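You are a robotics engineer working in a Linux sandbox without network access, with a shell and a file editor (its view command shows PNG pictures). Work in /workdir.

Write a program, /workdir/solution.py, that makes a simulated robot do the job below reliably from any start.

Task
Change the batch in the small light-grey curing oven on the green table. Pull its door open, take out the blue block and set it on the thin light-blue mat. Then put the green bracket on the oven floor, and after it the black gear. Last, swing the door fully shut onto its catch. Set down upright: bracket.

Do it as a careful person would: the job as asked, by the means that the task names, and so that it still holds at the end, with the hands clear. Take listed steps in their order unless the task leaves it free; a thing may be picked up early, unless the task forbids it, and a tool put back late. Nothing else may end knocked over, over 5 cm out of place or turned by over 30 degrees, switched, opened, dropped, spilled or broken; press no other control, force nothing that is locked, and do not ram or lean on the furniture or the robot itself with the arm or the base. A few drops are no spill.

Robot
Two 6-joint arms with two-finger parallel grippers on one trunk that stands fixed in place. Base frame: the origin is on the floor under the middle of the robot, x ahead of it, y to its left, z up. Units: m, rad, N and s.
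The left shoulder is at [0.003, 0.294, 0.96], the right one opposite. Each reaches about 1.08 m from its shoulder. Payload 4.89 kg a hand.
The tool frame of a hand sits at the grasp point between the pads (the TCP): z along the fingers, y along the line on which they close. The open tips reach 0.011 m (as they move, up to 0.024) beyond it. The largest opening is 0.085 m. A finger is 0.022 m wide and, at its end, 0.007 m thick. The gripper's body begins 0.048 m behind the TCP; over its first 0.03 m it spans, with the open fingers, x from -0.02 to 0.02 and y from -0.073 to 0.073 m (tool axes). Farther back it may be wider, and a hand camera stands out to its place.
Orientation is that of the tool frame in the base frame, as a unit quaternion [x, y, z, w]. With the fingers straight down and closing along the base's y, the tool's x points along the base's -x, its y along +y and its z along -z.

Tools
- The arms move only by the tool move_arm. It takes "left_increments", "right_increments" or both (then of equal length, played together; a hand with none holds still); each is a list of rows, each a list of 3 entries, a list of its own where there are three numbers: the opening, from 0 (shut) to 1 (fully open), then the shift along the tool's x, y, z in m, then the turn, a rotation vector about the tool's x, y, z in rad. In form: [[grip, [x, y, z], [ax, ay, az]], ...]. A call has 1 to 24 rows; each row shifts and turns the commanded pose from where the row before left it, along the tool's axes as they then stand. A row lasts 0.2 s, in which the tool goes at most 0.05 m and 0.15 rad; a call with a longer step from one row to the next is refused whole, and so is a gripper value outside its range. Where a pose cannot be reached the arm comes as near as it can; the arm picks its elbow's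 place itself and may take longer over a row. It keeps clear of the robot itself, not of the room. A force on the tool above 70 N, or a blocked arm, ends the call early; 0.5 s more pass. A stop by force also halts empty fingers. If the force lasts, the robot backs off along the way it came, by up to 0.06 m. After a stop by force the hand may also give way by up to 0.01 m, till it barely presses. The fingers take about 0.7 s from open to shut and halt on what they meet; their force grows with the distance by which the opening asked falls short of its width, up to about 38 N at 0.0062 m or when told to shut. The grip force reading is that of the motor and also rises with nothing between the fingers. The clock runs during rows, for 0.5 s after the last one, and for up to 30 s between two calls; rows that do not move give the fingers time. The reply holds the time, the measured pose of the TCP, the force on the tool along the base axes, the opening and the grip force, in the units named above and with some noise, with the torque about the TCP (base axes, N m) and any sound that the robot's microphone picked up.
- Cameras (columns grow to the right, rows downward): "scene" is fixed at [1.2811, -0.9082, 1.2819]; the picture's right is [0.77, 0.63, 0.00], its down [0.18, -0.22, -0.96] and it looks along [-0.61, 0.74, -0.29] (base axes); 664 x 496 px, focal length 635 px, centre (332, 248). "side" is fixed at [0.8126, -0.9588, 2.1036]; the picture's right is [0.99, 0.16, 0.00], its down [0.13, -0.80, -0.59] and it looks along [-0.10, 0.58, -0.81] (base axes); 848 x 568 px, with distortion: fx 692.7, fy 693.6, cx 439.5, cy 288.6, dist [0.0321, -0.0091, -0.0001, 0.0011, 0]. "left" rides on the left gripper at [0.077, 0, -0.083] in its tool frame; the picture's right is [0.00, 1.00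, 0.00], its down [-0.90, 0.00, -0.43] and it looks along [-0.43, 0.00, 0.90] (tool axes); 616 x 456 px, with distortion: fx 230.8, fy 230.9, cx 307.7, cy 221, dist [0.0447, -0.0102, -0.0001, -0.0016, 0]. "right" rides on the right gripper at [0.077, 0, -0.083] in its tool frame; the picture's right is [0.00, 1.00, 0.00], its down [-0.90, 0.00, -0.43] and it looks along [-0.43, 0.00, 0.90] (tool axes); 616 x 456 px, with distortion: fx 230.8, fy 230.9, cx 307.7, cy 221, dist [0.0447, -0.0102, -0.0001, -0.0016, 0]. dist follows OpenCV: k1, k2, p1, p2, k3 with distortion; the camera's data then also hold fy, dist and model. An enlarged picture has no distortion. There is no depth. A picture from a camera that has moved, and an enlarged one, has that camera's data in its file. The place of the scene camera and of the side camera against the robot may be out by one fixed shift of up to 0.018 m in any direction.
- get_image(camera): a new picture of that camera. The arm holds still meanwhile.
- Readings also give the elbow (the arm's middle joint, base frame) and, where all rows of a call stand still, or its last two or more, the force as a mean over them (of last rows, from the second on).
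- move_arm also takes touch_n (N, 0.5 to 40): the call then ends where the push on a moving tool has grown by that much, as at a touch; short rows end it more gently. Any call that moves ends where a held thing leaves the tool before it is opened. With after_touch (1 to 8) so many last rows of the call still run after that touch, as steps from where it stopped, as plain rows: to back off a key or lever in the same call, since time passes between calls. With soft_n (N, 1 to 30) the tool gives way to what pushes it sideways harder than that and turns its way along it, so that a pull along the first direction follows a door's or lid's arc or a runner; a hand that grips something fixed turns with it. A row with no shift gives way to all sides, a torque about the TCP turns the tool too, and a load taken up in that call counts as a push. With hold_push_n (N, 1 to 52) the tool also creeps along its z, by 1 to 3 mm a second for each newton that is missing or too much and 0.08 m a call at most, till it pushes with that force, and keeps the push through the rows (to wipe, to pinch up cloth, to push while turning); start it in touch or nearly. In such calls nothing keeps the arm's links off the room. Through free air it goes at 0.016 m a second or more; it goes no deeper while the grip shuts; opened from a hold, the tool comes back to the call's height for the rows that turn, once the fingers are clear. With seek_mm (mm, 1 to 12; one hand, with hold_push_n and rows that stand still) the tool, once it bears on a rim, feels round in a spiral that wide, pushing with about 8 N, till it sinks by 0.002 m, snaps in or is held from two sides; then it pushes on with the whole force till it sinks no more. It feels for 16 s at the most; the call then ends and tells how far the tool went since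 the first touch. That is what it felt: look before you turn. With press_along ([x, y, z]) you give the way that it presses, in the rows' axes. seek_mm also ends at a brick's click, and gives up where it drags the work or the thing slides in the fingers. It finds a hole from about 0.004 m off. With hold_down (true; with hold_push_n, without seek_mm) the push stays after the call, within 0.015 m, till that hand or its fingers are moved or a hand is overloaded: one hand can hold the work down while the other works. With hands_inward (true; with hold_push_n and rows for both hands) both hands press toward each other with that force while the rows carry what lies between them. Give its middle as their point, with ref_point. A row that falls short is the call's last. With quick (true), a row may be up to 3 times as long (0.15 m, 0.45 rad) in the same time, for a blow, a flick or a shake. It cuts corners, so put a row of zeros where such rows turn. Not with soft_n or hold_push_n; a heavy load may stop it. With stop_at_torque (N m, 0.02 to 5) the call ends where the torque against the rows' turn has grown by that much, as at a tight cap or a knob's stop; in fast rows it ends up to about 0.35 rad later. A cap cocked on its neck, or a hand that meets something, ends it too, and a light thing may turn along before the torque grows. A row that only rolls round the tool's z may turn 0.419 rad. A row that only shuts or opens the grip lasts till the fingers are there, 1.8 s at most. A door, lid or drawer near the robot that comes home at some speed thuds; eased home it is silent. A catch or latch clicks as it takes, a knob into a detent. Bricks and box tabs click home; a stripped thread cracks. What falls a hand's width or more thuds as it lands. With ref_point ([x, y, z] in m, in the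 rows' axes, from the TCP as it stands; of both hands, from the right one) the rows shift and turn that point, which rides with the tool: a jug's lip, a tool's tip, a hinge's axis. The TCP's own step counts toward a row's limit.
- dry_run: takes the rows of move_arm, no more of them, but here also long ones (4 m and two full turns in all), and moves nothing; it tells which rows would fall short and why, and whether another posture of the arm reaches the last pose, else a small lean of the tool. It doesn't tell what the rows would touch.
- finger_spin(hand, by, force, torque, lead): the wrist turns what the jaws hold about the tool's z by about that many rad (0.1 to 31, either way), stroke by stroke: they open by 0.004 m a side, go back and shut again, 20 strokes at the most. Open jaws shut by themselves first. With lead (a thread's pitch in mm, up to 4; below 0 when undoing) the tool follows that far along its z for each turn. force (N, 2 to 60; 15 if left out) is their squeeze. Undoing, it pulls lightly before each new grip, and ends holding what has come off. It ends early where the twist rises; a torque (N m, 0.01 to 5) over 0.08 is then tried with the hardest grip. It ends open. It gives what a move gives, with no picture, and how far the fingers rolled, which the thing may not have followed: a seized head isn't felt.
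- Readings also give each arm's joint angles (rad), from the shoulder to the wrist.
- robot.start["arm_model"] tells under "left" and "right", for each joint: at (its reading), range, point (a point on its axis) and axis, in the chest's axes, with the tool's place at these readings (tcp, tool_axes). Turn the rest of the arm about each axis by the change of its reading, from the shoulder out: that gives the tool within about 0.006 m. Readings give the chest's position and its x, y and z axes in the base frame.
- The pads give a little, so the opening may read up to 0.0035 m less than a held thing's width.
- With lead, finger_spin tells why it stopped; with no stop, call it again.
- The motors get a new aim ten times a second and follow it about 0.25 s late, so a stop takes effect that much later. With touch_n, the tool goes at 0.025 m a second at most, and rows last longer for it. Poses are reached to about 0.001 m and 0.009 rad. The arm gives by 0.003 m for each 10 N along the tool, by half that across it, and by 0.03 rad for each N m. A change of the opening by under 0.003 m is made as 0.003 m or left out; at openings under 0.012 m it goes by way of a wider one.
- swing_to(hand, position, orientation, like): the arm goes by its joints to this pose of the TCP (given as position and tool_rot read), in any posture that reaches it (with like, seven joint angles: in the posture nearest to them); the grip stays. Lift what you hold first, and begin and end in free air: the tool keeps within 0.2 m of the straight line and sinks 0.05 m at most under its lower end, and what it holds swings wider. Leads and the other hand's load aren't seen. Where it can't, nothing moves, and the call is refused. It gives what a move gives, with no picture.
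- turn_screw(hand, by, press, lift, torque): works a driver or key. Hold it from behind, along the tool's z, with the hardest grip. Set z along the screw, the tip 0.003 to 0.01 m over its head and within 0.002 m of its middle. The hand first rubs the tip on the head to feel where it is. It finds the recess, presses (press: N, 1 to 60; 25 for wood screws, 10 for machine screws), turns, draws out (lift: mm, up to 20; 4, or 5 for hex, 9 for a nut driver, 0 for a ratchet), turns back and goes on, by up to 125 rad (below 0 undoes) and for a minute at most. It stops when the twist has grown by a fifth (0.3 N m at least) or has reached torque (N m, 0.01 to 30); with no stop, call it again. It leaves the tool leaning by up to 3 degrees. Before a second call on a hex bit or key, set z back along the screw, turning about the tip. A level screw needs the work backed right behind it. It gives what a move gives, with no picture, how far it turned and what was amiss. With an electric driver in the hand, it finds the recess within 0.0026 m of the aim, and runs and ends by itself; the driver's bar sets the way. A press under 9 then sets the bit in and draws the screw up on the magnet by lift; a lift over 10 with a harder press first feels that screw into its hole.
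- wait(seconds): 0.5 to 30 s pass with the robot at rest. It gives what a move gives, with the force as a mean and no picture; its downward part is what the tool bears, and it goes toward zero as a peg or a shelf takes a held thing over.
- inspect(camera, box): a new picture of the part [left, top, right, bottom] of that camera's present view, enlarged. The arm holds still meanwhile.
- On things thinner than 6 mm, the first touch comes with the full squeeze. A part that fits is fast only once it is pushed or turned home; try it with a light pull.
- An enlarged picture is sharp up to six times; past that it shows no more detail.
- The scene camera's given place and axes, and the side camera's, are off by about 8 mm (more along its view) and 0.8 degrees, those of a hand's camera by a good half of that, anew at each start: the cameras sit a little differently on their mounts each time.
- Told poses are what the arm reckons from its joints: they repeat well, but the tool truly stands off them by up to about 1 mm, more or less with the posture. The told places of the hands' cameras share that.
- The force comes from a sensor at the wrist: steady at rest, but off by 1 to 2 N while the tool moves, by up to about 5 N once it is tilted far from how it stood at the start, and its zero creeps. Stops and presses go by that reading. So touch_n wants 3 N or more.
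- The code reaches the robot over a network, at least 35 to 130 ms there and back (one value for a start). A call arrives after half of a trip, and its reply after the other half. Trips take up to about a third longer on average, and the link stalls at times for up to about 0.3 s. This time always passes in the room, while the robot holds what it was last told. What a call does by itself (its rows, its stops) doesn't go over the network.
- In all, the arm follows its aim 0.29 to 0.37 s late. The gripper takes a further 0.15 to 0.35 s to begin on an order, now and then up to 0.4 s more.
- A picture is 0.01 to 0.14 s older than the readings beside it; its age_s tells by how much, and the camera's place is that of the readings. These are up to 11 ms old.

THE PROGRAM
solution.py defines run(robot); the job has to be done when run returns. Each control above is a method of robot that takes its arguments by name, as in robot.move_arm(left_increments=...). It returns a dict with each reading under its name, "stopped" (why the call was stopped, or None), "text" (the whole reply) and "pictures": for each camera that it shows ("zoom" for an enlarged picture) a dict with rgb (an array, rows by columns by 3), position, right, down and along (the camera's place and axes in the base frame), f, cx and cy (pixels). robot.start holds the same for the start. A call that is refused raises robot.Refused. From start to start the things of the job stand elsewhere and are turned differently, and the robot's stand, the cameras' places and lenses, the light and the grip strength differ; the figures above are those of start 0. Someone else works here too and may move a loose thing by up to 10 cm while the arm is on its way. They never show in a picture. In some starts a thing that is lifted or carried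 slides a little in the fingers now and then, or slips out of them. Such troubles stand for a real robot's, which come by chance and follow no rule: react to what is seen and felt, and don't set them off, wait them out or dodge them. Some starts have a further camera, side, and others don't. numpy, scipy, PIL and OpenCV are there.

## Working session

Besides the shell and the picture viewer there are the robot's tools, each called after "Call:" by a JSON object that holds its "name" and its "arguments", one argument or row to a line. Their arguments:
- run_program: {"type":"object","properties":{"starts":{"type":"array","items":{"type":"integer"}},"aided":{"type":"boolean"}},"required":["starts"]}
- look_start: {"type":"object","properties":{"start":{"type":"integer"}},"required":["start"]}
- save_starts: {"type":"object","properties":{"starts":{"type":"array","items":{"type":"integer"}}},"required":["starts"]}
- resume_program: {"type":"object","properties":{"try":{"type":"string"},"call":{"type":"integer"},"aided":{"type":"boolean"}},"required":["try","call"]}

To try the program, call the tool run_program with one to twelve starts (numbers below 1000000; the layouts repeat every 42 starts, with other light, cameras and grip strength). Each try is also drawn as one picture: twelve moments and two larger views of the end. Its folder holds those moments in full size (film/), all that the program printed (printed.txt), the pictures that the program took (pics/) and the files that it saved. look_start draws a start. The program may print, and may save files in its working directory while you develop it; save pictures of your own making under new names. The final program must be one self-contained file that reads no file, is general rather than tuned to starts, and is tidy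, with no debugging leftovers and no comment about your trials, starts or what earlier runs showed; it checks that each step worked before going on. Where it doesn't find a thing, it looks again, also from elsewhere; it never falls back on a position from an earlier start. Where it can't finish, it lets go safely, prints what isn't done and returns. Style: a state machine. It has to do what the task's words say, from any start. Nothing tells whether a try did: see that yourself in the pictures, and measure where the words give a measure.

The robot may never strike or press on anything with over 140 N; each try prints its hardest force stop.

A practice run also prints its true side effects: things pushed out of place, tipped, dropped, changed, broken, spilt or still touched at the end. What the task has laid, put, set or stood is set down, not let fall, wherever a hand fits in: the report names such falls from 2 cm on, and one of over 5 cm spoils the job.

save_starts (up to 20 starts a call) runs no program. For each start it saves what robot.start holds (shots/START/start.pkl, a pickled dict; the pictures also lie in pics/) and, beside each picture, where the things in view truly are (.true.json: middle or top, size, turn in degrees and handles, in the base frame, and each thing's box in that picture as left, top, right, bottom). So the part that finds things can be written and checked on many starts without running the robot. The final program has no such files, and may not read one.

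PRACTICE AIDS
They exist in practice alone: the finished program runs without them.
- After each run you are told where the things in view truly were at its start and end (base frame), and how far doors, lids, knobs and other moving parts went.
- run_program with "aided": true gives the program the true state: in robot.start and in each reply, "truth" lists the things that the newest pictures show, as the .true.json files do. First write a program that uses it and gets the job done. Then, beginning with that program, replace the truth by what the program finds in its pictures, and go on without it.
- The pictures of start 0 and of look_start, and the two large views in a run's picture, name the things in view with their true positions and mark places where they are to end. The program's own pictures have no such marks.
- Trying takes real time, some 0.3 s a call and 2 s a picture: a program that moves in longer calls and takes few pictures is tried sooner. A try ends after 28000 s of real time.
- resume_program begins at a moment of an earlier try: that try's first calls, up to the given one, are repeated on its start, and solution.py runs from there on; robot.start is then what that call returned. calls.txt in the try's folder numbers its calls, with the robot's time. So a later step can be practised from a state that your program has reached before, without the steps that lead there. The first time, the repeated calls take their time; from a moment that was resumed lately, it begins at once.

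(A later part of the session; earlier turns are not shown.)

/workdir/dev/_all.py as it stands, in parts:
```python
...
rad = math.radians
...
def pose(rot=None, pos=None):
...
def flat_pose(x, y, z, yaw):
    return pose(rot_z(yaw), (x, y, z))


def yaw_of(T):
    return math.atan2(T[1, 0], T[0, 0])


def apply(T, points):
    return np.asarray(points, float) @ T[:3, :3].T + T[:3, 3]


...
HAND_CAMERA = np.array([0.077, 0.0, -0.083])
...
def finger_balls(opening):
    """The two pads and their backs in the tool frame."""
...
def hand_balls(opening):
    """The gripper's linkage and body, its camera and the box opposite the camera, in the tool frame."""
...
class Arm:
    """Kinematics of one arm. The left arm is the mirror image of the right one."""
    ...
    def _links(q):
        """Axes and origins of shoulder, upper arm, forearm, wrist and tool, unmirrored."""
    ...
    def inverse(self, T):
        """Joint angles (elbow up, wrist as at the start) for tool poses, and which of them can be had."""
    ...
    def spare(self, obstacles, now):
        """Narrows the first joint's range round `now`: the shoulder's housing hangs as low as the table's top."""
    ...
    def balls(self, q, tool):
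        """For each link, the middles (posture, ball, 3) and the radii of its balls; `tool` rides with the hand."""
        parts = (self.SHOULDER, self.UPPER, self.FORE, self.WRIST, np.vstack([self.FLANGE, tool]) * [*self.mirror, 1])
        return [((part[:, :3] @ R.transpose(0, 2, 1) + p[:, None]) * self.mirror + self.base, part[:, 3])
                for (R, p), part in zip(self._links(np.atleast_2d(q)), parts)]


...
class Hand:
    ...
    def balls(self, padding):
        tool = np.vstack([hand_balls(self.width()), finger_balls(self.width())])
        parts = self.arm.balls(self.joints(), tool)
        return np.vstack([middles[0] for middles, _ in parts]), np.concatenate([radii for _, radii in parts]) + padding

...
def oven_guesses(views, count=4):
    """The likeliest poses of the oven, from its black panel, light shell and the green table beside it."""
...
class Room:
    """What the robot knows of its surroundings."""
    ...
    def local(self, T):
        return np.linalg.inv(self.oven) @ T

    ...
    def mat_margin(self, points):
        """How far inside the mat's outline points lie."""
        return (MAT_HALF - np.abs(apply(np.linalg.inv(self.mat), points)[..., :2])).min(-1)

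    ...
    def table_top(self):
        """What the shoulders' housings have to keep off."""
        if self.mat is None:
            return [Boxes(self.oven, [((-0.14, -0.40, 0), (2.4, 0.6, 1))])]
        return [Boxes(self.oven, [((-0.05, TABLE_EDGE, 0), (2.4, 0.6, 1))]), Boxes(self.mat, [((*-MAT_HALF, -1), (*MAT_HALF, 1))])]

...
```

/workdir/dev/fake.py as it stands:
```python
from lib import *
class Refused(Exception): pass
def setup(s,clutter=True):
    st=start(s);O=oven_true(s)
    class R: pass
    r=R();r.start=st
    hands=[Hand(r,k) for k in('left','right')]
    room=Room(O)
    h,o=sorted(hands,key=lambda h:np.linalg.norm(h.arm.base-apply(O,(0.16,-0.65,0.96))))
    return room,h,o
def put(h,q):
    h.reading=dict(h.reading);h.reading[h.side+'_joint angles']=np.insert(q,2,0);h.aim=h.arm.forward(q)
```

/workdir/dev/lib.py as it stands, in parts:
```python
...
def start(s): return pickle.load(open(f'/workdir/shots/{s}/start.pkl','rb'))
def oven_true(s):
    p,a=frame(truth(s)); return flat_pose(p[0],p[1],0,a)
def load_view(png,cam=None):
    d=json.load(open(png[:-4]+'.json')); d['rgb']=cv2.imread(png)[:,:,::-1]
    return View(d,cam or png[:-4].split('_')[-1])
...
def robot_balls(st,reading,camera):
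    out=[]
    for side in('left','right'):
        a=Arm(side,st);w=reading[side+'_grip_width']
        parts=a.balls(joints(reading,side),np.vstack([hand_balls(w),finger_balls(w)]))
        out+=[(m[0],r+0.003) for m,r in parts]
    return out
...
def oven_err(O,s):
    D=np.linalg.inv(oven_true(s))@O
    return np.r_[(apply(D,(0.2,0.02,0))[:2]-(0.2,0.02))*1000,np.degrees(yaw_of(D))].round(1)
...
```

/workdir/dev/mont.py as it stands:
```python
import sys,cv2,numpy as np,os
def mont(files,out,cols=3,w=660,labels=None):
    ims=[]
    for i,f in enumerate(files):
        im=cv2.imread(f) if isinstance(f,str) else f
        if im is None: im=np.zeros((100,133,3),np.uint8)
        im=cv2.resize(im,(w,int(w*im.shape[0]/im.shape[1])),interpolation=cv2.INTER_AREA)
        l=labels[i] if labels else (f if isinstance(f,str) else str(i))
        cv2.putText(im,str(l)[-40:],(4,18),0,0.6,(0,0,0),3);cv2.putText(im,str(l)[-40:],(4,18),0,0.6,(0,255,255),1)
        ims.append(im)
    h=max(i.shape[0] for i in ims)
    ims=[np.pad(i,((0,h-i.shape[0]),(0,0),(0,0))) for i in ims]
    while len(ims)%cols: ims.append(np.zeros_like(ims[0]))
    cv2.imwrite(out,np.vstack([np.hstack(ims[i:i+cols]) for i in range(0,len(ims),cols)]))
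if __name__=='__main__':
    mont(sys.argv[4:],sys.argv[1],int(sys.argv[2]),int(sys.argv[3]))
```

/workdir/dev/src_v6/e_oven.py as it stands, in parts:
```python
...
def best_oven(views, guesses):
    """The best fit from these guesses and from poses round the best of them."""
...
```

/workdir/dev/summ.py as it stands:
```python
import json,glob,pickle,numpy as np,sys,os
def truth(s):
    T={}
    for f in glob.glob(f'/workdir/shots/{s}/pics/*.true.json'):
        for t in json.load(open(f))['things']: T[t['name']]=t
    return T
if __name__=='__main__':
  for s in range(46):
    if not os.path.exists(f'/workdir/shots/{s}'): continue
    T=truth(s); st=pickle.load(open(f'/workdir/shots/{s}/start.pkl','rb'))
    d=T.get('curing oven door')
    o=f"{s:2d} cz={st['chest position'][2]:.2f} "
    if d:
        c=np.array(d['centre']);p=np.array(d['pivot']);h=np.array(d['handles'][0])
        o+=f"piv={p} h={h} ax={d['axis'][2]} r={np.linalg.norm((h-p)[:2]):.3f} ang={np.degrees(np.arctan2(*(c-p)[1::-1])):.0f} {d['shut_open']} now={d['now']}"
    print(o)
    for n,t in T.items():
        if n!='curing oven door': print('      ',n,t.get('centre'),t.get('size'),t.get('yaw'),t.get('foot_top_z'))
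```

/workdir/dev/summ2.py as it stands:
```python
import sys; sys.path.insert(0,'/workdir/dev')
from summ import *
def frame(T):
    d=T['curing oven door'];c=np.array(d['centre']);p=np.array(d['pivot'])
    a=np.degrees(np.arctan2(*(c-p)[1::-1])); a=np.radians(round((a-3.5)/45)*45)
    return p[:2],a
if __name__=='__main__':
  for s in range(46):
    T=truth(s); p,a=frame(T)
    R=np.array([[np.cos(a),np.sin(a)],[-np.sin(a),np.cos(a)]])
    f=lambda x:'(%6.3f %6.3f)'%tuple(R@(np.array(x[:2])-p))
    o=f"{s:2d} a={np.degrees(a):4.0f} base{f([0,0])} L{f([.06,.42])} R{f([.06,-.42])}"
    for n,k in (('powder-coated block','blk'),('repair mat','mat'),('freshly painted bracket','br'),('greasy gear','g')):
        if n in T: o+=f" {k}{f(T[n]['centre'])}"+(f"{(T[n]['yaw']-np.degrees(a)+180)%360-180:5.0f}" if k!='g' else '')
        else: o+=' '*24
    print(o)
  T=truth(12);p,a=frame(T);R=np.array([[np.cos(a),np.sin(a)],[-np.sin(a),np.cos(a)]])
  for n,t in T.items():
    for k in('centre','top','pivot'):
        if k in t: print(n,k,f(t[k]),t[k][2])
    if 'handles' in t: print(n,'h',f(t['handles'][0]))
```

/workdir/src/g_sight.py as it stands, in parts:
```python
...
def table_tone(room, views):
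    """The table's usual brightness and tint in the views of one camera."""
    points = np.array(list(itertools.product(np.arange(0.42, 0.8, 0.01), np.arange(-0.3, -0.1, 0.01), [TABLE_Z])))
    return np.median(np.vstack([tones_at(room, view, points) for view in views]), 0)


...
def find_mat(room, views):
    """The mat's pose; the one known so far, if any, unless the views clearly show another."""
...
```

```bash
cd /workdir; cat src/f_things.py; cat dev/lib.py; cat dev/build.sh; ls dev
```

```text
# ---------------------------------------------------------------------------
# The loose things. Each has its origin under its middle and x along its length.
# ---------------------------------------------------------------------------

Grasp = collections.namedtuple("Grasp", "hold opening width cost skew", defaults=[0.0])


def tip_pose(point, heading, pitch, roll=0.0, opening=0.0):
    """The tool pose at which the lowest edge of the fingertips lies at `point`."""
    level = tool_axes(heading, pitch)
    return pose(level @ rot_z(roll), point + level @ (0.011, 0, -tip_reach(opening)))


def grasps(edges, headings, openings, width):
    """Grasps from each heading, with the fingertips' lowest edge at each place (point, set-back, cost)."""
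    return [Grasp(tip_pose(point - rot_z(rad(heading)) @ (back, 0, 0), rad(heading), rad(pitch), roll, width),
                  opening, width, cost + 0.3 * (max(openings) - opening))
            for point, back, cost in edges for heading in headings for opening in openings
            for pitch in (24, 28, 33, 39, 45, 52, 60, 70, 80) for roll in (0, np.pi)]


def pinches(point, closing, opening, width):
    """Grasps from all round the line on which the jaws close, with the fingertips a little past the point."""
    first = turned_onto((0, 1, 0), closing)
    turns = [first @ Rotation.from_euler("YZ", (angle, roll), degrees=True).as_matrix()
             for angle in range(0, 360, 15) for roll in (0, 180)]
    return [Grasp(backed(pose(R, point), tip_reach(width) - 0.008), opening, width, 0.002) for R in turns]


class Thing:
    """A thing made of boxes or, if round, of upright cylinders.

    `ups` are its directions that can point up when it is at rest, `halfway` those from which it can be set upright.
    `pinches` serve where the usual grasps can't.
    """

    def __init__(self, name, boxes, yaws, ups, halfway, grasp_list, pinch_list, is_round=False):
        self.name, self.boxes, self.is_round = name, np.array(boxes), is_round
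        self.yaws, self.ups, self.halfway = np.radians(yaws), ups, halfway
        self.grasps, self.pinches = grasp_list, pinch_list
        self.T = None
        ring = np.array([(math.cos(a), math.sin(a)) for a in np.arange(16) * np.pi / 8])
        self.parts = [np.array([(*(hi[0] * xy), z) for xy in ring for z in (lo[2], hi[2])] if is_round
                               else list(itertools.product(*zip(lo, hi)))) for lo, hi in self.boxes]
        self.corners = np.vstack(self.parts)
        self.skin = self.corners if is_round else np.unique(np.vstack(
            [np.linspace(a, b, 5) for part in self.parts for a in part for b in part if (a != b).sum() == 1]), axis=0)
        self.middle = self.skin.mean(0)

    def rest(self, up):
        """The thing's pose when it rests with this direction up and its middle over the origin."""
        R = turned_onto(np.divide(up, np.linalg.norm(up)), UP)
        return pose(R, (*-(R @ self.middle)[:2], -(self.corners @ R[2]).min()))

    def core(self):
        """Points of the base frame that lie well inside the thing's outline."""
        return apply(self.T, 0.7 * self.skin + 0.3 * self.middle)

    def obstacle(self, T=None, touchable=False, doubt=0.0):
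        """The thing as an obstacle, widened by the doubt about its place."""
        boxes = self.boxes + doubt * np.array([(-1, -1, 0), (1, 1, 0)])
        return Boxes(self.T if T is None else T, boxes, touchable, self.is_round, 0.016 + doubt)


def make_block():
    square = grasps([((0, 0, 0.004), back, 0.06 * back) for back in (-0.004, 0.01, 0.024)], (0, 180), (0.078,), 0.05)
    askew = [grasp._replace(skew=rad(skew), cost=grasp.cost + 0.0025) for grasp in square for skew in (-8, 8)]
    return Thing("block", [((-0.045, -0.025, 0), (0.045, 0.025, 0.025))], yaws=range(0, 180, 45),
                 ups=np.eye(3), halfway=[(1, 0, 0), (-1, 0, 0)], grasp_list=square + askew,
                 pinch_list=pinches((0, 0, 0.017), (0, 1, 0), 0.082, 0.05) + pinches((0, 0, 0.0125), UP, 0.06, 0.025))


def make_bracket():
    foot, leg = ((-0.05, -0.025, 0), (0.05, 0.025, 0.006)), ((-0.05, -0.025, 0), (-0.044, 0.025, 0.06))
    faces = [((-0.047, 0, 0.019), -0.005, 0.0), ((-0.047, 0, 0.034), 0.002, 0.002)]
    return Thing("bracket", [foot, leg], yaws=range(0, 360, 45),
                 ups=[*np.eye(3), (0, -1, 0), (-54, 0, -94)], halfway=[(0, 1, 0), (0, -1, 0)],
                 grasp_list=grasps(faces, (90, 270), (0.036, 0.026), 0.006),
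                 pinch_list=(pinches((-0.047, 0, 0.036), (1, 0, 0), 0.036, 0.006) + pinches((0.015, 0, 0.003), UP, 0.036, 0.006)
                             + pinches((-0.045, 0, 0.04), (0, 1, 0), 0.075, 0.05)))


def make_gear():
    disc, hub = ((-0.03, -0.03, 0), (0.03, 0.03, 0.02)), ((-0.0125, -0.0125, 0), (0.0125, 0.0125, 0.04))
    spokes = [rot_z(rad(angle))[0] for angle in range(0, 360, 15)]
    return Thing("gear", [disc, hub], yaws=[0], is_round=True,
                 ups=[UP, (1, 0, 0), (20, 0, -17.5), (1e-6, 0, -1)], halfway=spokes[::2],
                 grasp_list=grasps([((0, 0, 0.024), -0.001, 0.0)], range(0, 360, 15), (0.052, 0.042), 0.025),
                 pinch_list=[grasp for spoke in spokes[:12] for grasp in pinches((0, 0, 0.016), spoke, MAX_OPENING, 0.0615)])


class Room:
    """What the robot knows of its surroundings."""

    def __init__(self, oven):
        self.oven, self.door = oven, 0.0
        self.block, self.bracket, self.gear = self.things = make_block(), make_bracket(), make_gear()
        cells = Clutter.cells()
        self.clutter = Clutter(oven, np.where(cells[..., 1] > 0, 0.25, 0.1) * (cells[..., 0] > 0.3))
        self.mat = self.tone = None

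    def local(self, T):
        return np.linalg.inv(self.oven) @ T

    def in_oven(self, T):
        x, y, z = self.local(T)[:3, 3]
        return bool(CAVITY_LO[0] < x < CAVITY_HI[0] and 0 < y < CAVITY_HI[1] and FLOOR_Z - 0.005 < z < CAVITY_HI[2])

    def mat_margin(self, points):
        """How far inside the mat's outline points lie."""
        return (MAT_HALF - np.abs(apply(np.linalg.inv(self.mat), points)[..., :2])).min(-1)

    def level(self, point):
        return MAT_Z if self.mat is not None and self.mat_margin(point) > -0.02 else TABLE_Z

    def under(self, T):
        """The resting pose straight below a pose."""
        over_floor = self.in_oven(flat_pose(*T[:2, 3], FLOOR_Z, 0.0))
        return flat_pose(*T[:2, 3], FLOOR_Z if over_floor else self.level(T[:3, 3]), yaw_of(T))

    def stands(self, T):
        """Whether a thing at this pose stands upright on the table, the mat or the oven's floor."""
        return bool(T[2, 2] > 0.999 and abs(T[2, 3] - self.under(T)[2, 3]) < 0.004)

    def door_gap(self, thing, T):
        """How far a thing at this pose stays from the swinging door; a low one passes under it."""
        x, y, z = apply(self.local(T), thing.skin).T
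        swept = (z > DOOR_LO[2]) & (y < DOOR_HI[1]) & (x > -0.1)
        return float(np.hypot(x, y)[swept].min(initial=9.0) - DOOR_HI[0])

    def table_top(self):
        """What the shoulders' housings have to keep off."""
        if self.mat is None:
            return [Boxes(self.oven, [((-0.14, -0.40, 0), (2.4, 0.6, 1))])]
        return [Boxes(self.oven, [((-0.05, TABLE_EDGE, 0), (2.4, 0.6, 1))]), Boxes(self.mat, [((*-MAT_HALF, -1), (*MAT_HALF, 1))])]

    def fixtures(self):
        return [Boxes(self.oven, oven_walls()[1:] + [DIAL, BACK_WALL]), Boxes(self.oven, [oven_walls()[0], BENCH], True),
                Boxes(np.eye(4), ROBOT_BODY), self.clutter]

    def obstacles(self, without=None):
        return (self.fixtures() + [Boxes(door_pose(self.oven, self.door), door_boxes())]
                + [thing.obstacle() for thing in self.things if thing.T is not None and thing is not without])


import sys,glob,pickle,json,os,importlib
sys.path.insert(0,'/workdir/dev')
src=''.join(open(f).read() for f in sorted(glob.glob('/workdir/src/*.py')))
open('/workdir/dev/_all.py','w').write(src)
from _all import *
import _all as S
from summ import truth
from summ2 import frame
from mont import mont
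def start(s): return pickle.load(open(f'/workdir/shots/{s}/start.pkl','rb'))
def oven_true(s):
    p,a=frame(truth(s)); return flat_pose(p[0],p[1],0,a)
def load_view(png,cam=None):
    d=json.load(open(png[:-4]+'.json')); d['rgb']=cv2.imread(png)[:,:,::-1]
    return View(d,cam or png[:-4].split('_')[-1])
def joints(st,side): return np.delete(np.array(st[side+'_joint angles']),2)
def canvas(v,k=2): return cv2.resize(v.rgb[:,:,::-1],None,fx=k,fy=k,interpolation=cv2.INTER_CUBIC)
def dline(im,v,a,b,col=(0,0,255),k=2):
    p=v.project(np.linspace(a,b,20)); p=p[v.inside(p,-300)]
    if len(p)>1: cv2.polylines(im,[np.round(((p+.5)*k-.5)*16).astype(np.int32)],False,col,1,cv2.LINE_AA,4)
def dbox(im,v,T,lo,hi,col=(0,0,255),k=2):
    import itertools
    C=np.array(list(itertools.product(*zip(lo,hi))));W=apply(T,C)
    for i in range(8):
        for j in range(i):
            if bin(i^j).count('1')==1: dline(im,v,W[i],W[j],col,k)
def dballs(im,v,C,r,col=(0,255,0),k=2):
    p=v.project(C); d=(C-v.T[:3,3])@v.T[:3,2]
    m=np.zeros(im.shape[:2],np.uint8)
    for a,b,c in zip(p,r,d):
        if c>0.05 and v.inside(a,-200): cv2.circle(m,tuple(np.round((a+.5)*k-.5).astype(int).tolist()),int(round(b*v.f[0]/c*k)),255,-1)
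    cs,_=cv2.findContours(m,cv2.RETR_LIST,cv2.CHAIN_APPROX_NONE); cv2.drawContours(im,cs,-1,col,1)
def ortho(v,O,axis,val,ra,rb,res=0.001,gamma=1,grid=0.02):
    a=np.arange(ra[0],ra[1],res);b=np.arange(rb[1],rb[0],-res);A,B=np.meshgrid(a,b)
    P=np.insert(np.stack([A,B],-1),axis,val,axis=-1);p=v.project(apply(O,P)).astype(np.float32)
    im=cv2.remap(v.rgb[:,:,::-1],p[...,0],p[...,1],cv2.INTER_CUBIC);im=(255*(im/255.)**gamma).astype(np.uint8)
    o=im.copy()
    for x in np.arange(np.ceil(ra[0]/grid)*grid,ra[1],grid):
        i=int(round((x-ra[0])/res));cv2.line(o,(i,0),(i,len(b)),(0,0,255),1);cv2.putText(im,'%.2f'%x,(i+2,len(b)-5),0,.4,(0,0,255),1)
    for y in np.arange(np.ceil(rb[0]/grid)*grid,rb[1],grid):
        i=int(round((rb[1]-y)/res));cv2.line(o,(0,i),(len(a),i),(0,0,255),1);cv2.putText(im,'%.2f'%y,(2,i-2),0,.4,(0,0,255),1)
    return cv2.addWeighted(im,.7,o,.3,0)

def robot_balls(st,reading,camera):
    out=[]
    for side in('left','right'):
        a=Arm(side,st);w=reading[side+'_grip_width']
        parts=a.balls(joints(reading,side),np.vstack([hand_balls(w),finger_balls(w)]))
        out+=[(m[0],r+0.003) for m,r in parts]
    return out
def start_views(s):
    st=start(s);V=[View(p,c) for c,p in st['pictures'].items()]
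    for v in V: v.in_front=robot_balls(st,st,v.camera)
    return V
def oven_err(O,s):
    D=np.linalg.inv(oven_true(s))@O
    return np.r_[(apply(D,(0.2,0.02,0))[:2]-(0.2,0.02))*1000,np.degrees(yaw_of(D))].round(1)
ALL=sorted(int(x) for x in os.listdir('/workdir/shots'))
def run_views(d):
    out=[]
    with open(f'/workdir/runs/{d}/views.pkl','rb') as f:
        while True:
            try: tag,dd,tr=pickle.load(f)
            except EOFError: break
            v=View.__new__(View);v.__dict__.update(dd);v.door=dd.get('door',0 if tag in('survey','close','start','fixed') else rad(99));v.rgb=cv2.imdecode(np.frombuffer(dd['rgb'],np.uint8),1);v.tag=tag;v.truth={t['name']:t for t in tr};out.append(v)
    return out
def run_start(d): return int(d.split('start')[1])
def run_oven(d): return oven_true(run_start(d)%42)
def RUNS(): return sorted(os.path.basename(os.path.dirname(f)) for f in glob.glob('/workdir/runs/*/views.pkl') if '012_start7' not in f)
TN={'block':'powder-coated block','bracket':'freshly painted bracket','gear':'greasy gear','mat':'repair mat','strap':'strap buckle','wood':'wooden box corner'}
def tpose(t,name=None): return flat_pose(t['centre'][0],t['centre'][1],t['foot_top_z'][0],rad(t['yaw']))
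def all_truth(V):
    T={}
    for v in V[::-1]: T.update(v.truth)
    return T
def room_at(v):
    c=v.ctx;room=Room(c['oven']);room.mat=c['mat'];room.tone=c['tone'];room.door=v.door
    for t in room.things: t.T=c['things'][t.name]
    room.clutter=Clutter(room.oven,c['heights'].astype(float))
    return room
def tmask(v,th,T,er=0):
    m=np.zeros(v.rgb.shape[:2],np.uint8)
    for part in th.parts: cv2.fillConvexPoly(m,cv2.convexHull(v.project(apply(T,part)).round().astype(np.int32)),1)
    if er>0: m=cv2.erode(m,np.ones((2*er+1,)*2,np.uint8))
    if er<0: m=cv2.dilate(m,np.ones((-2*er+1,)*2,np.uint8))
    return m>0
def NEW(k=16): return [d for d in RUNS() if int(d[:3])>=k]
def load_run(d):
    "views with the final mounts, and a room factory"
    V=run_views(d);c=V[-1].ctx
    for v in V: v.T=nudged(v.told,c['mounts'][v.camera])
    r=room_at(V[-1]);mt=None
    def at(v):
        room=room_at(v);room.oven,room.mat,room.tone,room.mat_tone=r.oven,r.mat,r.tone,mt
        return room
    return V,at
#!/bin/bash
# build.sh [exp file] : dev build
cd /workdir
if [ -n "$1" ]; then cat $(ls src/*.py) dev/dbg.py $1 > solution.py; else cat src/*.py dev/dbg.py > solution.py; fi
python3 -m py_compile solution.py
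_all.py
_e.py
blocks.py
build.sh
cams.pkl
ck.py
cmp.py
dbg.py
dl.sh
ed.py
ends.py
ev.py
exp1.py
exp2.py
exp3.py
exp4.py
exp5.py
exp6.py
exp7.py
exp_drop.py
exp_fault.py
exp_glance.py
exp_glare.py
exp_probe.py
exp_seek.py
exp_zoom_a.py
exph.py
fake.py
feas.py
final.py
final_v1.py
final_v2.py
final_v3.py
groups.pkl
inoven.pkl
layouts.py
lib.py
lk.py
log.sh
m1.png
m2.png
mc.py
mcf.py
measure.py
mont.py
o1.txt
o2.txt
pv.py
real.py
seq.py
sol_020.py
sol_027.py
sol_029.py
src_old
src_v2
src_v3
src_v4
src_v5
src_v6
summ.py
summ2.py
t1.py
t10.py
t11.py
t12.py
t13.py
t14.py
t15.py
t16.py
t17.py
t18.py
t19.py
t2.py
t20.py
t21.py
t22.py
t23.py
t24.py
t25.py
t26.py
t27.py
t28.py
t29.py
t3.py
t30.py
t31.py
t32.py
t33.py
t34.py
t35.py
t36.py
t37.py
t38.py
t39.py
t4.py
t40.py
t41.py
t42.py
t43.py
t44.py
t45.py
t46.py
t47.py
t48.py
t49.py
t5.py
t50.py
t51.py
t52.py
t53.py
t54.py
t55.py
t56.py
t57.py
t58.py
t59.py
t6.py
t60.py
t61.py
t62.py
t63.py
t64.py
t7.py
t8.out
t8.py
t9.py
```

```bash
cd /workdir; cat > solution.py <<'E'
def run(robot):
    s = robot.start
    print({k: v for k, v in s.items() if k not in ("pictures", "truth", "arm_model")})
    print(list(s))
E
cat > dev/t70.py <<'E'
import sys; sys.path.insert(0,'/workdir/dev')
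from lib import *
d='/workdir/runs/060_start301/pics/'
V=[load_view(d+f) for f in ('006_right.png','011_right.png','015_right.png','018_right.png')]
O=oven_true(7)
print('oven true',O[:3,3].round(3),np.degrees(yaw_of(O)))
ims=[v.rgb[:,:,::-1] for v in V]
cv2.imwrite('/workdir/dev/m1.png',np.vstack([np.hstack(ims[:2]),np.hstack(ims[2:])]))
for v in V: print(apply(np.linalg.inv(O),v.T[:3,3]).round(3))
print([ (t['name'],t['centre'],t['yaw'],t.get('size')) for t in truth(7) if 'mat' in t['name']] if isinstance(truth(7),list) else truth(7).get('repair mat'))
E
python3 dev/t70.py
```

```text
oven true [ 0.487 -0.744  0.   ] -135.0
[ 0.118 -0.082  1.299]
[ 0.198 -0.203  1.36 ]
[ 0.232 -0.274  1.367]
[0.419 0.038 1.3  ]
{'name': 'repair mat', 'centre': [0.296, -0.679, 0.901], 'size': [0.25, 0.4, 0.003], 'yaw': 45.0, 'tilt': 0, 'foot_top_z': [0.9, 0.903], 'box': [-18, 39, 10, 127]}
```

Call:
{"name": "resume_program", "arguments": {
  "try": "060_start301",
  "call": 15,
  "aided": true
}}

```text
start 301: the program ran to its end; ended at 33 s after 0 calls; force stops 0; side effects: silicone mat is still touched; picture: runs/061_start301/film.png
truly, at the start (base frame, m): curing oven door middle [0.388, -0.856, 1.049], turned to 0.0 degrees (shut 0.0, open 105.0); powder-coated block middle [0.483, -1.01, 0.952], turned -160.0 degrees; repair mat middle [0.296, -0.679, 0.901], turned 45.0 degrees; freshly painted bracket middle [0.035, -0.8, 0.93], turned 110.0 degrees; greasy gear middle [0.208, -0.838, 0.92], turned 111.0 degrees; curing oven dial middle [0.248, -0.997, 1.03], turned to -0.0 degrees (shut 0.0, open 270.0); strap buckle middle [0.259, -0.62, 0.909], turned 53.0 degrees
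truly, at the end (base frame, m): curing oven door middle [0.388, -0.856, 1.049], turned to 0.0 degrees (shut 0.0, open 105.0); powder-coated block middle [0.483, -1.01, 0.952], turned -160.0 degrees; repair mat middle [0.296, -0.68, 0.902], turned 45.0 degrees; freshly painted bracket middle [0.035, -0.8, 0.93], turned 110.0 degrees; greasy gear middle [0.208, -0.838, 0.92], turned 111.0 degrees; curing oven dial middle [0.248, -0.997, 1.03], turned to -0.0 degrees (shut 0.0, open 270.0); wooden box corner middle [0.116, -1.044, 0.935], turned -135.0 degrees; strap buckle middle [0.259, -0.621, 0.91], turned 53.0 degrees; assembly table left top drawer middle [0.199, -0.877, 0.786], slid to 0.0 (shut 0.0, open 0.383); assembly table left second drawer middle [0.199, -0.877, 0.686], slid to 0.0 (shut 0.0, open 0.383)
truly, parts that move: curing oven door turns from 0 (shut) to 105 (open) degrees: 0 at the start, 0 to 0 on the way, 0 at the end; curing oven dial turns from 0 (shut) to 270 (open) degrees: -0 at the start, -0 to -0 on the way, -0 at the end; assembly table left top drawer slides from 0 (shut) to 383 (open) mm: 0 at the start, 0 to 0 on the way, 0 at the end; assembly table left second drawer slides from 0 (shut) to 383 (open) mm: 0 at the start, 0 to 0 on the way, 0 at the end
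{'stopped': None, 'text': "clock: 33.0\nleft_position: [0.2517, 0.1265, 1.3014]\nleft_tool_rot: [0.297, 0.955, 0.0, 0.0]\nleft_ft_force: [0.1, 0.2, 0.0]\nleft_wrist_torque: [-0.03, 0.02, 0.01]\nleft_grip_width: 0.0853\nleft_grasp_force: 0.1\nleft_joint angles: [0.6, -0.298, 0.0, 1.4, 1.1, 1.571, -0.003]\nleft_elbow: [-0.047, 0.485, 1.3661]\nright_position: [0.1355, -0.8309, 1.0657]\nright_tool_rot: [0.255, 0.948, -0.018, -0.189]\nright_ft_force: [1.4, -0.6, 0.1]\nright_wrist_torque: [0.08, 0.13, 0.02]\nright_grip_width: 0.0853\nright_grasp_force: 0.1\nright_joint angles: [-1.499, -0.108, 0.0, 1.892, 1.688, 1.943, -0.956]\nright_elbow: [0.064, -0.3741, 1.383]\nright joints allow a turn about the tool's z of: [4.014, -2.094]\nthe right upper arm leant on something, up to 22 N\nchest position: [0.0, 0.0001, 0.96]\nchest axes: [[1.0, 0.0, 0.0002], [0.0, 1.0, -0.0003], [-0.0002, 0.0003, 1.0]]", 'clock': 33.0, 'left_position': [0.2517, 0.1265, 1.3014], 'left_tool_rot': [0.297, 0.955, 0.0, 0.0], 'left_ft_force': [0.1, 0.2, 0.0], 'left_wrist_torque': [-0.03, 0.02, 0.01], 'left_grip_width': 0.0853, 'left_grasp_force': 0.1, 'left_joint angles': [0.6, -0.298, 0.0, 1.4, 1.1, 1.571, -0.003], 'left_elbow': [-0.047, 0.485, 1.3661], 'right_position': [0.1355, -0.8309, 1.0657], 'right_tool_rot': [0.255, 0.948, -0.018, -0.189], 'right_ft_force': [1.4, -0.6, 0.1], 'right_wrist_torque': [0.08, 0.13, 0.02], 'right_grip_width': 0.0853, 'right_grasp_force': 0.1, 'right_joint angles': [-1.499, -0.108, 0.0, 1.892, 1.688, 1.943, -0.956], 'right_elbow': [0.064, -0.3741, 1.383], "right joints allow a turn about the tool's z of": [4.014, -2.094], 'the right upper arm leant on something, up to 22 N': '', 'chest position': [0.0, 0.0001, 0.96], 'chest axes': [[1.0, 0.0, 0.0002], [0.0, 1.0, -0.0003], [-0.0002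, 0.0003, 1.0]]}
['stopped', 'text', 'clock', 'left_position', 'left_tool_rot', 'left_ft_force', 'left_wrist_torque', 'left_grip_width', 'left_grasp_force', 'left_joint angles', 'left_elbow', 'right_position', 'right_tool_rot', 'right_ft_force', 'right_wrist_torque', 'right_grip_width', 'right_grasp_force', 'right_joint angles', 'right_elbow', "right joints allow a turn about the tool's z of", 'the right upper arm leant on something, up to 22 N', 'chest position', 'chest axes', 'truth', 'pictures', 'arm_model']
```

```bash
cd /workdir; cat > dev/t71.py <<'E'
import sys; sys.path.insert(0,'/workdir/dev')
from lib import *
st=start(7); O=oven_true(7)
a=Arm('right',st); print('base',a.base)
mat=flat_pose(0.296,-0.679,0.903,rad(45))
room=Room(O)
print('mat in oven',room.local(mat)[:3,3], apply(room.local(mat),[(sx*.125,sy*.2,0) for sx in(-1,1) for sy in (-1,1)]).round(3))
print('base in oven',apply(np.linalg.inv(O),a.base))
a.spare(room.table_top(),0.365); print('provisional',a.low[0],a.high[0])
room.mat=mat; a.spare(room.table_top(),0.365); print('with mat',a.low[0],a.high[0])
for q0 in (-1.2,-1.3,-1.4,-1.45,-1.499,-1.55,-1.6):
    q=np.zeros((1,6));q[0,0]=q0
    out=(a.HOUSING@a._links(q)[0][0].transpose(0,2,1))*a.mirror+a.base
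    print(q0,-room.mat_margin(out).max().round(4))
E
python3 dev/t71.py; grep -n "leant" -r runs/*/printed.txt | cut -c1-150 | awk -F: '{print $1}' | uniq -c
```

```text
base [ 0.0599 -0.4199  0.96  ]
mat in oven [ 0.08909545 -0.18101934  0.903     ] [[ 0.214  0.019  0.903]
 [ 0.214 -0.381  0.903]
 [-0.036  0.019  0.903]
 [-0.036 -0.381  0.903]]
base in oven [ 0.072832   -0.53117861  0.96      ]
provisional -1.22 2.78
with mat -1.46 2.9
-1.2 0.0344
-1.3 0.0221
-1.4 0.0084
-1.45 0.0018
-1.499 -0.0034
-1.55 -0.0084
-1.6 -0.0161
      1 runs/006_start2/printed.txt
      4 runs/013_start7/printed.txt
     11 runs/034_start4/printed.txt
     13 runs/060_start301/printed.txt
      2 runs/061_start301/printed.txt
```

View /workdir/dev/m1.png

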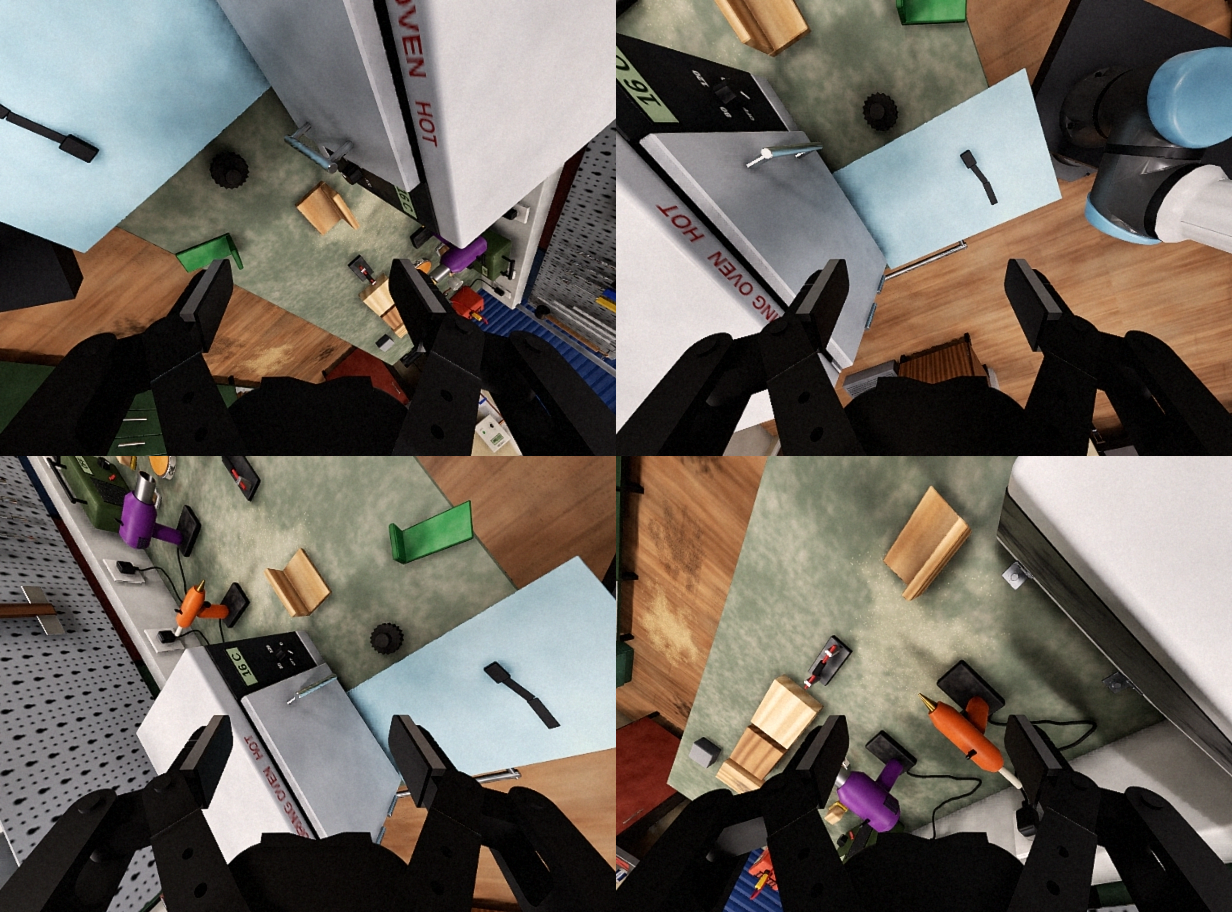

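```bash
cd /workdir; grep -n "def find_mat" -A42 src/g_sight.py; grep -n "def best_oven" -B2 -A25 src/e_oven.py; cat > dev/t72.py <<'E'
import sys; sys.path.insert(0,'/workdir/dev')
from lib import *
d='/workdir/runs/060_start301/pics/'
V=[load_view(d+f) for f in ('006_right.png','011_right.png','015_right.png','018_right.png')]
st=start(7); O=oven_true(7)
a=Arm('right',st)
for v in V:
    T=v.told@np.linalg.inv(pose(np.column_stack([(0,1,0),(-0.9026,0,-0.4305),(-0.4305,0,0.9026)]),HAND_CAMERA))
    q=a.inverse(T)[0][0]; print(q.round(2))
    tool=np.vstack([hand_balls(.085),finger_balls(.085)]);parts=a.balls(q,tool)
    v.in_front=[(np.vstack([m[0] for m,_ in parts]),np.concatenate([r for _,r in parts])+.003)]
oven,mounts,edges=best_oven(V,[O]); print(oven_err(oven,7),mounts,edges)
room=Room(oven); room.tone=table_tone(room,V); room.mat=find_mat(room,V)
print(room.mat[:3,3],np.degrees(yaw_of(room.mat)), room.local(room.mat)[:3,3])
a.spare(room.table_top(),-1.0); print(a.low[0],a.high[0])
E
python3 dev/t72.py
```

```text
87:def find_mat(room, views):
88-    """The mat's pose; the one known so far, if any, unless the views clearly show another."""
89-    votes = mat_votes(room, views, MAT_Z)
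90-    votes[Clutter.cells()[..., 1] > OVEN_LO[1] + 0.01] = -0.5
91-    square = np.stack(np.meshgrid(*[np.arange(-25, 26) * Clutter.CELL] * 2, indexing="ij"), -1)
92-    best = (0.2, room.mat)
93-    if room.mat is not None:
94-        shape = ramp(room.mat_margin(apply(room.oven, np.insert(Clutter.cells(), 2, MAT_Z, -1))), -0.005, 0.005)
95-        best = (max(0.2, (votes * shape).sum() * Clutter.CELL ** 2 / (4 * MAT_HALF.prod()) + 0.03), room.mat)
96-    for yaw in np.radians(np.arange(0, 180, 2)):
97-        shape = ramp((MAT_HALF - np.abs(square @ rot_z(yaw)[:2, :2])).min(-1), -0.005, 0.005)
98-        score = cv2.filter2D(votes, -1, (shape / shape.sum()).astype(np.float32), borderType=cv2.BORDER_CONSTANT)
99-        i, j = np.unravel_index(score.argmax(), score.shape)
100-        best = max(best, (score[i, j], room.oven @ flat_pose(Clutter.X[i], Clutter.Y[j], MAT_Z, yaw)), key=lambda fit: fit[0])
101-    return best[1]
102-
103-
104-def clutter_heights(room, views):
105-    """How high other things stand on the table: each cell is filled up to where the views see past it onto bare ground."""
106-    cells = np.insert(Clutter.cells(), 2, MAT_Z, -1)
107-    grounds = [cv2.erode(likeness(room, view, "ground"), np.ones((3, 3))) for view in views]
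108-    filled, heights = np.ones(cells.shape[:2], bool), np.zeros(cells.shape[:2])
109-    for z in TABLE_Z + np.arange(0.004, 0.25, Clutter.CELL):
110-        filled &= np.nansum([from_above(room, view, ground, z) for view, ground in zip(views, grounds)], 0) < 0.7
111-        heights += filled * Clutter.CELL
112-    x, y, _ = np.moveaxis(cells, -1, 0)
113-    heights = np.where(y < 0.05, np.minimum(heights, 0.11), heights) * ((y > -0.305) & (x > np.where(y > -0.005, 0.415, 0.0)))
114-    inside = room.mat_margin(apply(room.oven, cells))
115-    heights = np.where(inside > -0.015, 0.017 * (inside > 0.015) * (mat_votes(room, views, MAT_Z + 0.004) < 0.1), heights)
116-    apart = np.min([thing.obstacle().distance(apply(room.oven, cells)) for thing in (room.bracket, room.gear)], 0)
117-    heights[apart < 0.014] = 0
118-    heights[(apart < 0.06) & ~ndimage.binary_opening(heights > 0, np.ones((4, 4)))] = 0
119-    return heights
120-
121-
122-class Patch:
123-    """The part of a view round a thing: 1 where it shows the thing's colour, -1 where not, 0 where it's blocked."""
124-
125-    def __init__(self, view, evidence, centre):
126-        self.view = view
127-        pixels = view.project(centre + np.array(list(itertools.product((-0.09, 0.09), (-0.09, 0.09), (0.0, 0.06)))))
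128-        self.corner, far = np.clip([pixels.min(0), pixels.max(0)], -20, view.size + 20)
129-        self.scale = 200 / max((far - self.corner).max(), 1)
170-
171-
172:def best_oven(views, guesses):
173-    """The best fit from these guesses and from poses round the best of them."""
174-    fits = [fit_oven(views, guess, {}, (0.07, 0.04, 0.02, 0.02, 0.008, 0.003)) for guess in guesses]
175-    oven = max(fits, key=lambda fit: fit[2])[0]
176-    for x, y in ((0, 0), (0.05, 0), (-0.05, 0), (0, 0.05), (0, -0.05)):
177-        fits.append(fit_oven(views, oven @ flat_pose(x, y, 0, 0), {}, (0.025, 0.015, 0.008, 0.004, 0.003)))
178-    oven, mounts, _ = max(fits, key=lambda fit: fit[2])
179-    return fit_oven(views, oven, mounts, (0.003, 0.002))
180-
181-
[-1.3  -0.34  1.79  1.88  1.75  1.65]
[-1.28 -0.3   1.5   1.24  1.64 -1.6 ]
[-1.45 -0.59  1.86  1.87  1.73 -1.54]
[-1.49  0.76  0.3   1.05  1.83  0.15]
[ 0.4 -1.9  0.3] {'right': array([-0.00294366,  0.00022578, -0.00654307, -0.00445697,  0.00965749,
       -0.00231488])} 230.1246337890625
[ 0.29325117 -0.67969679  0.903     ] -134.67664716953436 [ 0.09  -0.18   0.903]
-1.48 2.9
```

```bash
cd /workdir; cat dev/dbg.py; cat dev/mc.py; wc -l dev/fake.py
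```

```text
import time as _time, pickle as _pickle
_OUT = open("moves.txt", "w") if __name__ != "_all" else None
_TN = {'block': 'powder-coated block', 'bracket': 'freshly painted bracket', 'gear': 'greasy gear', 'mat': 'repair mat'}
_TRUTH = {}


def debug_note(*a):
    if _OUT:
        print(*a, file=_OUT, flush=True)


def debug_state(job, state):
    debug_note(f"== {state.__name__} {job.thing.name if job.thing else ''} [{job.robot._n}] cpu={_time.process_time():.0f}")


def debug_move(hand, n, options):
    r = hand.reading
    g = pose_gap(hand.aim, hand.measured())
    snd = [l[:130] for l in r["text"].split("\n") if not l.startswith(("left_", "right_", "chest", "clock", "left joints", "right joints", "stopped", "stops so"))]
    debug_note(f"  [{hand.robot._n}] t={r['clock']:.1f} {hand.side[0]} n={n} {list(options) or ''} off={g[0]*1000:.1f}mm/{g[1]:.3f} F={hand.read('ft_force').round(1)} w={hand.width():.4f} gf={hand.read('grasp_force')} {(r['stopped'] or '')[:160]} {snd or ''}")


def truth_of(reply, name):
    for t in reply.get("truth", []):
        if t["name"] == name:
            return t


def true_oven(start):
    d = truth_of(start, "curing oven door")
    c, p = np.array(d["centre"]), np.array(d["pivot"])
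    a = math.degrees(math.atan2(c[1] - p[1], c[0] - p[0])) + d["now"]
    return flat_pose(p[0], p[1], 0, rad(round((a - 3.5) / 45) * 45))


_TAG = [""]


def debug_tag(t):
    _TAG[0] = t


def debug_carried(job):
    if "truth" in job.robot.start and _CARRY_PICS:
        debug_tag("carried")
        job.picture(job.hand)


_CARRY_PICS = False


def debug_view(view, reply, job, tag=None):
    tag = tag or _TAG[0]
    if tag == "dim":
        debug_note("dim")
    if job.room is None:
        return
    d = dict(view.__dict__, whole=None)
    d["rgb"] = cv2.imencode(".png", view.rgb)[1].tobytes()
    room = job.room
    d["ctx"] = dict(n=job.robot._n, oven=room.oven, mat=room.mat, tone=room.tone, things={t.name: t.T for t in room.things}, aim=job.hand.aim,
                    tcp=job.hand.measured(), width=job.hand.width(), thing=job.thing and job.thing.name, hold=job.step.grasp.hold if isinstance(job.step, Move) else None, mounts=job.mounts,
                    heights=room.clutter.heights.astype(np.float16), joints=[h.joints() for h in job.hands])
    for t in reply.get("truth", []):
        _TRUTH[t["name"]] = t
    with open("views.pkl", "ab") as f:
        _pickle.dump((tag, d, reply.get("truth", [])), f)
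    if tag in ("lifted", "carried", "check") and truth_of(reply, _TN[job.thing.name]):
        t = truth_of(reply, _TN[job.thing.name])
        T = job.thing.T if tag == "check" else job.hand.measured() @ np.linalg.inv(job.step.grasp.hold)
        debug_note("  truth", tag, debug_error(job.thing, T, t), {k: v for k, v in t.items() if k in ("tilt", "lean", "up", "upright")})


def debug_error(thing, T, t):
    sym = {"block": 180, "bracket": 360, "gear": 1e-3}[thing.name]
    e = (np.array([*t["centre"][:2], t["foot_top_z"][0]]) - T[:3, 3]) @ T[:3, :3] * 1000
    return f"err {e.round(1)} {(t['yaw'] - math.degrees(yaw_of(T)) + sym / 2) % sym - sym / 2:.0f}deg h={t['foot_top_z'][1] - t['foot_top_z'][0]:.3f}"


def debug_place(room, T):
    L = room.local(T)
    return f"({L[0, 3]:.3f},{L[1, 3]:.3f},{L[2, 3]:.3f},{math.degrees(yaw_of(L)):.0f})"


def debug_found(job, thing, found, in_oven):
    t = _TRUTH.get(_TN[thing.name])
    debug_note("found", thing.name, found and f"{debug_place(job.room, found[0])} q={found[1]:.2f} " + (debug_error(thing, found[0], t) if t else ""))
    if t and (t["foot_top_z"][0] > 0.93) == in_oven and t["tilt"] < 5 and (found is None or found[1] < 0.3 or np.linalg.norm(found[0][:2, 3] - t["centre"][:2]) > 0.015):
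        debug_note("VISION FAIL", thing.name, job.robot._n)
    return found


def debug_door(job, angle):
    debug_note(f"door seen {math.degrees(angle):.1f} believed {math.degrees(job.room.door):.1f} true", _TRUTH.get("curing oven door", {}).get("now"))


def debug_plan(job):
    m, room = job.step, job.room
    if isinstance(m, Shove):
        return debug_note("shove", "drag" if m.presses else "twist", round(m.score, 3), debug_place(room, m.end))
    g = m.carry[-1] @ m.grasp.hold
    z = room.local(g)[:3, 2]
    debug_note(f"plan {job.thing.name} {m.score * 1000:.0f}mm p{math.degrees(math.asin(-z[2])):.0f}{'u' if g[2, 0] < 0 else ''} h{math.degrees(math.atan2(z[1], z[0])):.0f} w{m.grasp.width} z{max(T[2, 3] for T in m.carry):.3f} {debug_place(room, m.carry[0])} -> {debug_place(room, m.carry[-1])}")


def debug_oven(robot, oven, what):
    if "truth" in robot.start:
        D = np.linalg.inv(true_oven(robot.start)) @ oven
        debug_note(what, "oven error", ((apply(D, (0.2, 0.02, 0))[:2] - (0.2, 0.02)) * 1000).round(1), round(math.degrees(yaw_of(D)), 2))
    else:
        debug_note(what)


def debug_lying(job, thing, found):
    t = _TRUTH.get(_TN[thing.name])
    s = None
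    if found:
        T = found[0]
        P = apply(T, thing.corners)
        c = apply(T, (thing.corners.min(0) + thing.corners.max(0)) / 2)
        s = f"{debug_place(job.room, T)} tilt {math.degrees(math.acos(np.clip(T[2, 2], -1, 1))):.0f} z {P[:, 2].min():.3f}..{P[:, 2].max():.3f} q={found[1]:.2f}"
        if t:
            s += f" err {((c - t['centre']) * 1000).round()}"
    debug_note("lying", thing.name, s, t and f"TRUE tilt {t['tilt']} z {t['foot_top_z']}", f"[{job.robot._n}]")


def debug_drop(job, before, T):
    pass


def debug_fits(thing, fits, possible):
    top = max(f[0] for f in fits)
    seen = {}
    for k, (s, T) in enumerate(fits):
        key = ("g" if k < 8 else "r") + str(round(math.degrees(math.acos(np.clip(T[2, 2], -1, 1))) / 10) * 10) + ("" if possible(T) else "x")
        seen[key] = max(seen.get(key, -9), s / top)
    _FITS[0] = " ".join(f"{k}:{v:.2f}" for k, v in sorted(seen.items(), key=lambda kv: -kv[1])[:5])
    debug_note("  fits", _FITS[0])


_FITS = [""]
from t15 import *
from layouts import room_of
def plan_thing(room,P,th,most):
    o=th.name[:2]+loc(room,th.T);n=0
    for k in range(most+1):
        m=P.next_step(th,k<most)
        if m is None: o+=' stuck';return None,o,9
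        if isinstance(m,Shove): th.T=m.end;o+=f" {'D' if m.presses else 'T'}{m.score*1000:.0f}{loc(room,th.T)}";n+=.25;continue
        th.T=m.carry[-1]
        if th is room.block or room.in_oven(th.T) or room.door==0: return m,o+' => '+show(room,m),n
        o+=' stage '+show(room,m);n+=1
    return None,o,9
def jog(room,th,rng):
    for _ in range(200):
        a=rng.uniform(0,7);T=shifted(th.T,rng.uniform(.04,.1)*np.array([math.cos(a),math.sin(a),0]));P=apply(room.local(T),th.skin)
        if th is room.block:
            if P[:,0].min()<.025 or P[:,0].max()>.29 or P[:,1].min()<.03 or P[:,1].max()>.35: continue
        else:
            if P[:,1].min()<-.31: continue
            obs=[o for o in room.obstacles(th) if not getattr(o,'touchable',0)]
            if min(o.distance(apply(T,th.skin)+.004*UP).min() for o in obs)<.008: continue
            T[2,3]=room.level(T[:3,3])
        th.T=T;return
if __name__=='__main__':
  mode=sys.argv[1];seed=int(sys.argv[2]);tot=[]
  for l in (map(int,sys.argv[3:]) if sys.argv[3:] else range(42)):
    room,P=room_of(l,0);rng=np.random.default_rng(seed*100+l);t=time.time();out=[]
    if mode!='block':
      for th in room.things[1:]:
        if room.door_gap(th,th.T)<.012: out.append('door '+plan_thing(room,P,th,1)[1])
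    room.door=rad(103)
    for th in room.things:
        if mode=='block' and th is not room.block: break
        if mode=='table' and th is room.block: th.T=room.mat@flat_pose(0.03,0,0,0);continue
        if seed: jog(room,th,rng)
        m,o,n=plan_thing(room,P,th,10 if th is room.block else 2)
        tot.append(score_of(m))
        if score_of(m)<.009 or n>=1 or os.environ.get('V'): out.append(o)
    if out: print(f'{l}{P.hand.side[0]}',' | '.join(out),f'{time.time()-t:.0f}s',flush=True)
  print('n',len(tot),'median',np.median(tot).round(4),'fails',sum(x<0 for x in tot),'cpu',round(time.process_time()))
12 dev/fake.py
```

```bash
cd /workdir; cat dev/fake.py; cat > dev/t73.py <<'E'
import sys; sys.path.insert(0,'/workdir/dev')
from lib import *
st=start(7)
d='/workdir/runs/060_start301/pics/'
V=[load_view(d+'000_%s.png'%c) for c in ('scene','side','left','right')]
for v in V: v.in_front=robot_balls(st,st,v.camera)
o,m,e=best_oven(V,oven_guesses(V)); print(oven_err(o,7),e,m)
a=Arm('right',st); a.spare(Room(o).table_top(),0.3); print(a.low[0],a.high[0])
E
python3 dev/t73.py; grep -h "first" runs/0[3-5]*/moves.txt runs/0[3-5]*/printed.txt 2>/dev/null | head -5
```

```text
from lib import *
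class Refused(Exception): pass
def setup(s,clutter=True):
    st=start(s);O=oven_true(s)
    class R: pass
    r=R();r.start=st
    hands=[Hand(r,k) for k in('left','right')]
    room=Room(O)
    h,o=sorted(hands,key=lambda h:np.linalg.norm(h.arm.base-apply(O,(0.16,-0.65,0.96))))
    return room,h,o
def put(h,q):
    h.reading=dict(h.reading);h.reading[h.side+'_joint angles']=np.insert(q,2,0);h.aim=h.arm.forward(q)
[-1.3 -1.1 -0. ] 274.54833984375 {'left': array([-1.15271292e-22,  6.68679889e-23,  6.70314345e-22, -1.39671992e-22,
       -6.21991715e-23,  3.10084895e-23]), 'right': array([-0.00226104,  0.00320345, -0.00534978, -0.00287004,  0.0075314 ,
        0.00525303]), 'scene': array([-0.0060237 ,  0.00650338, -0.00242055, -0.00227485, -0.01396665,
       -0.00428009]), 'side': array([-0.00411686,  0.01117929,  0.01356238, -0.0003196 , -0.00535419,
       -0.00181035])}
-1.2 2.78
first 247 oven error [-2.5 -0.7] 0.34
first 138 oven error [ 7.5 -2.8] 0.03
first 233 oven error [-4.5  4.5] -0.01
first 247 oven error [-2.5 -0.7] 0.34
first 173 oven error [ 9.8 -1.2] -0.04
```

Call:
{"name": "save_starts", "arguments": {
  "starts": [301]
}}

```text
shots/301: start.pkl, pics/000_scene.true.json, pics/000_right.true.json, pics/000_left.true.json, pics/000_side.true.json
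```

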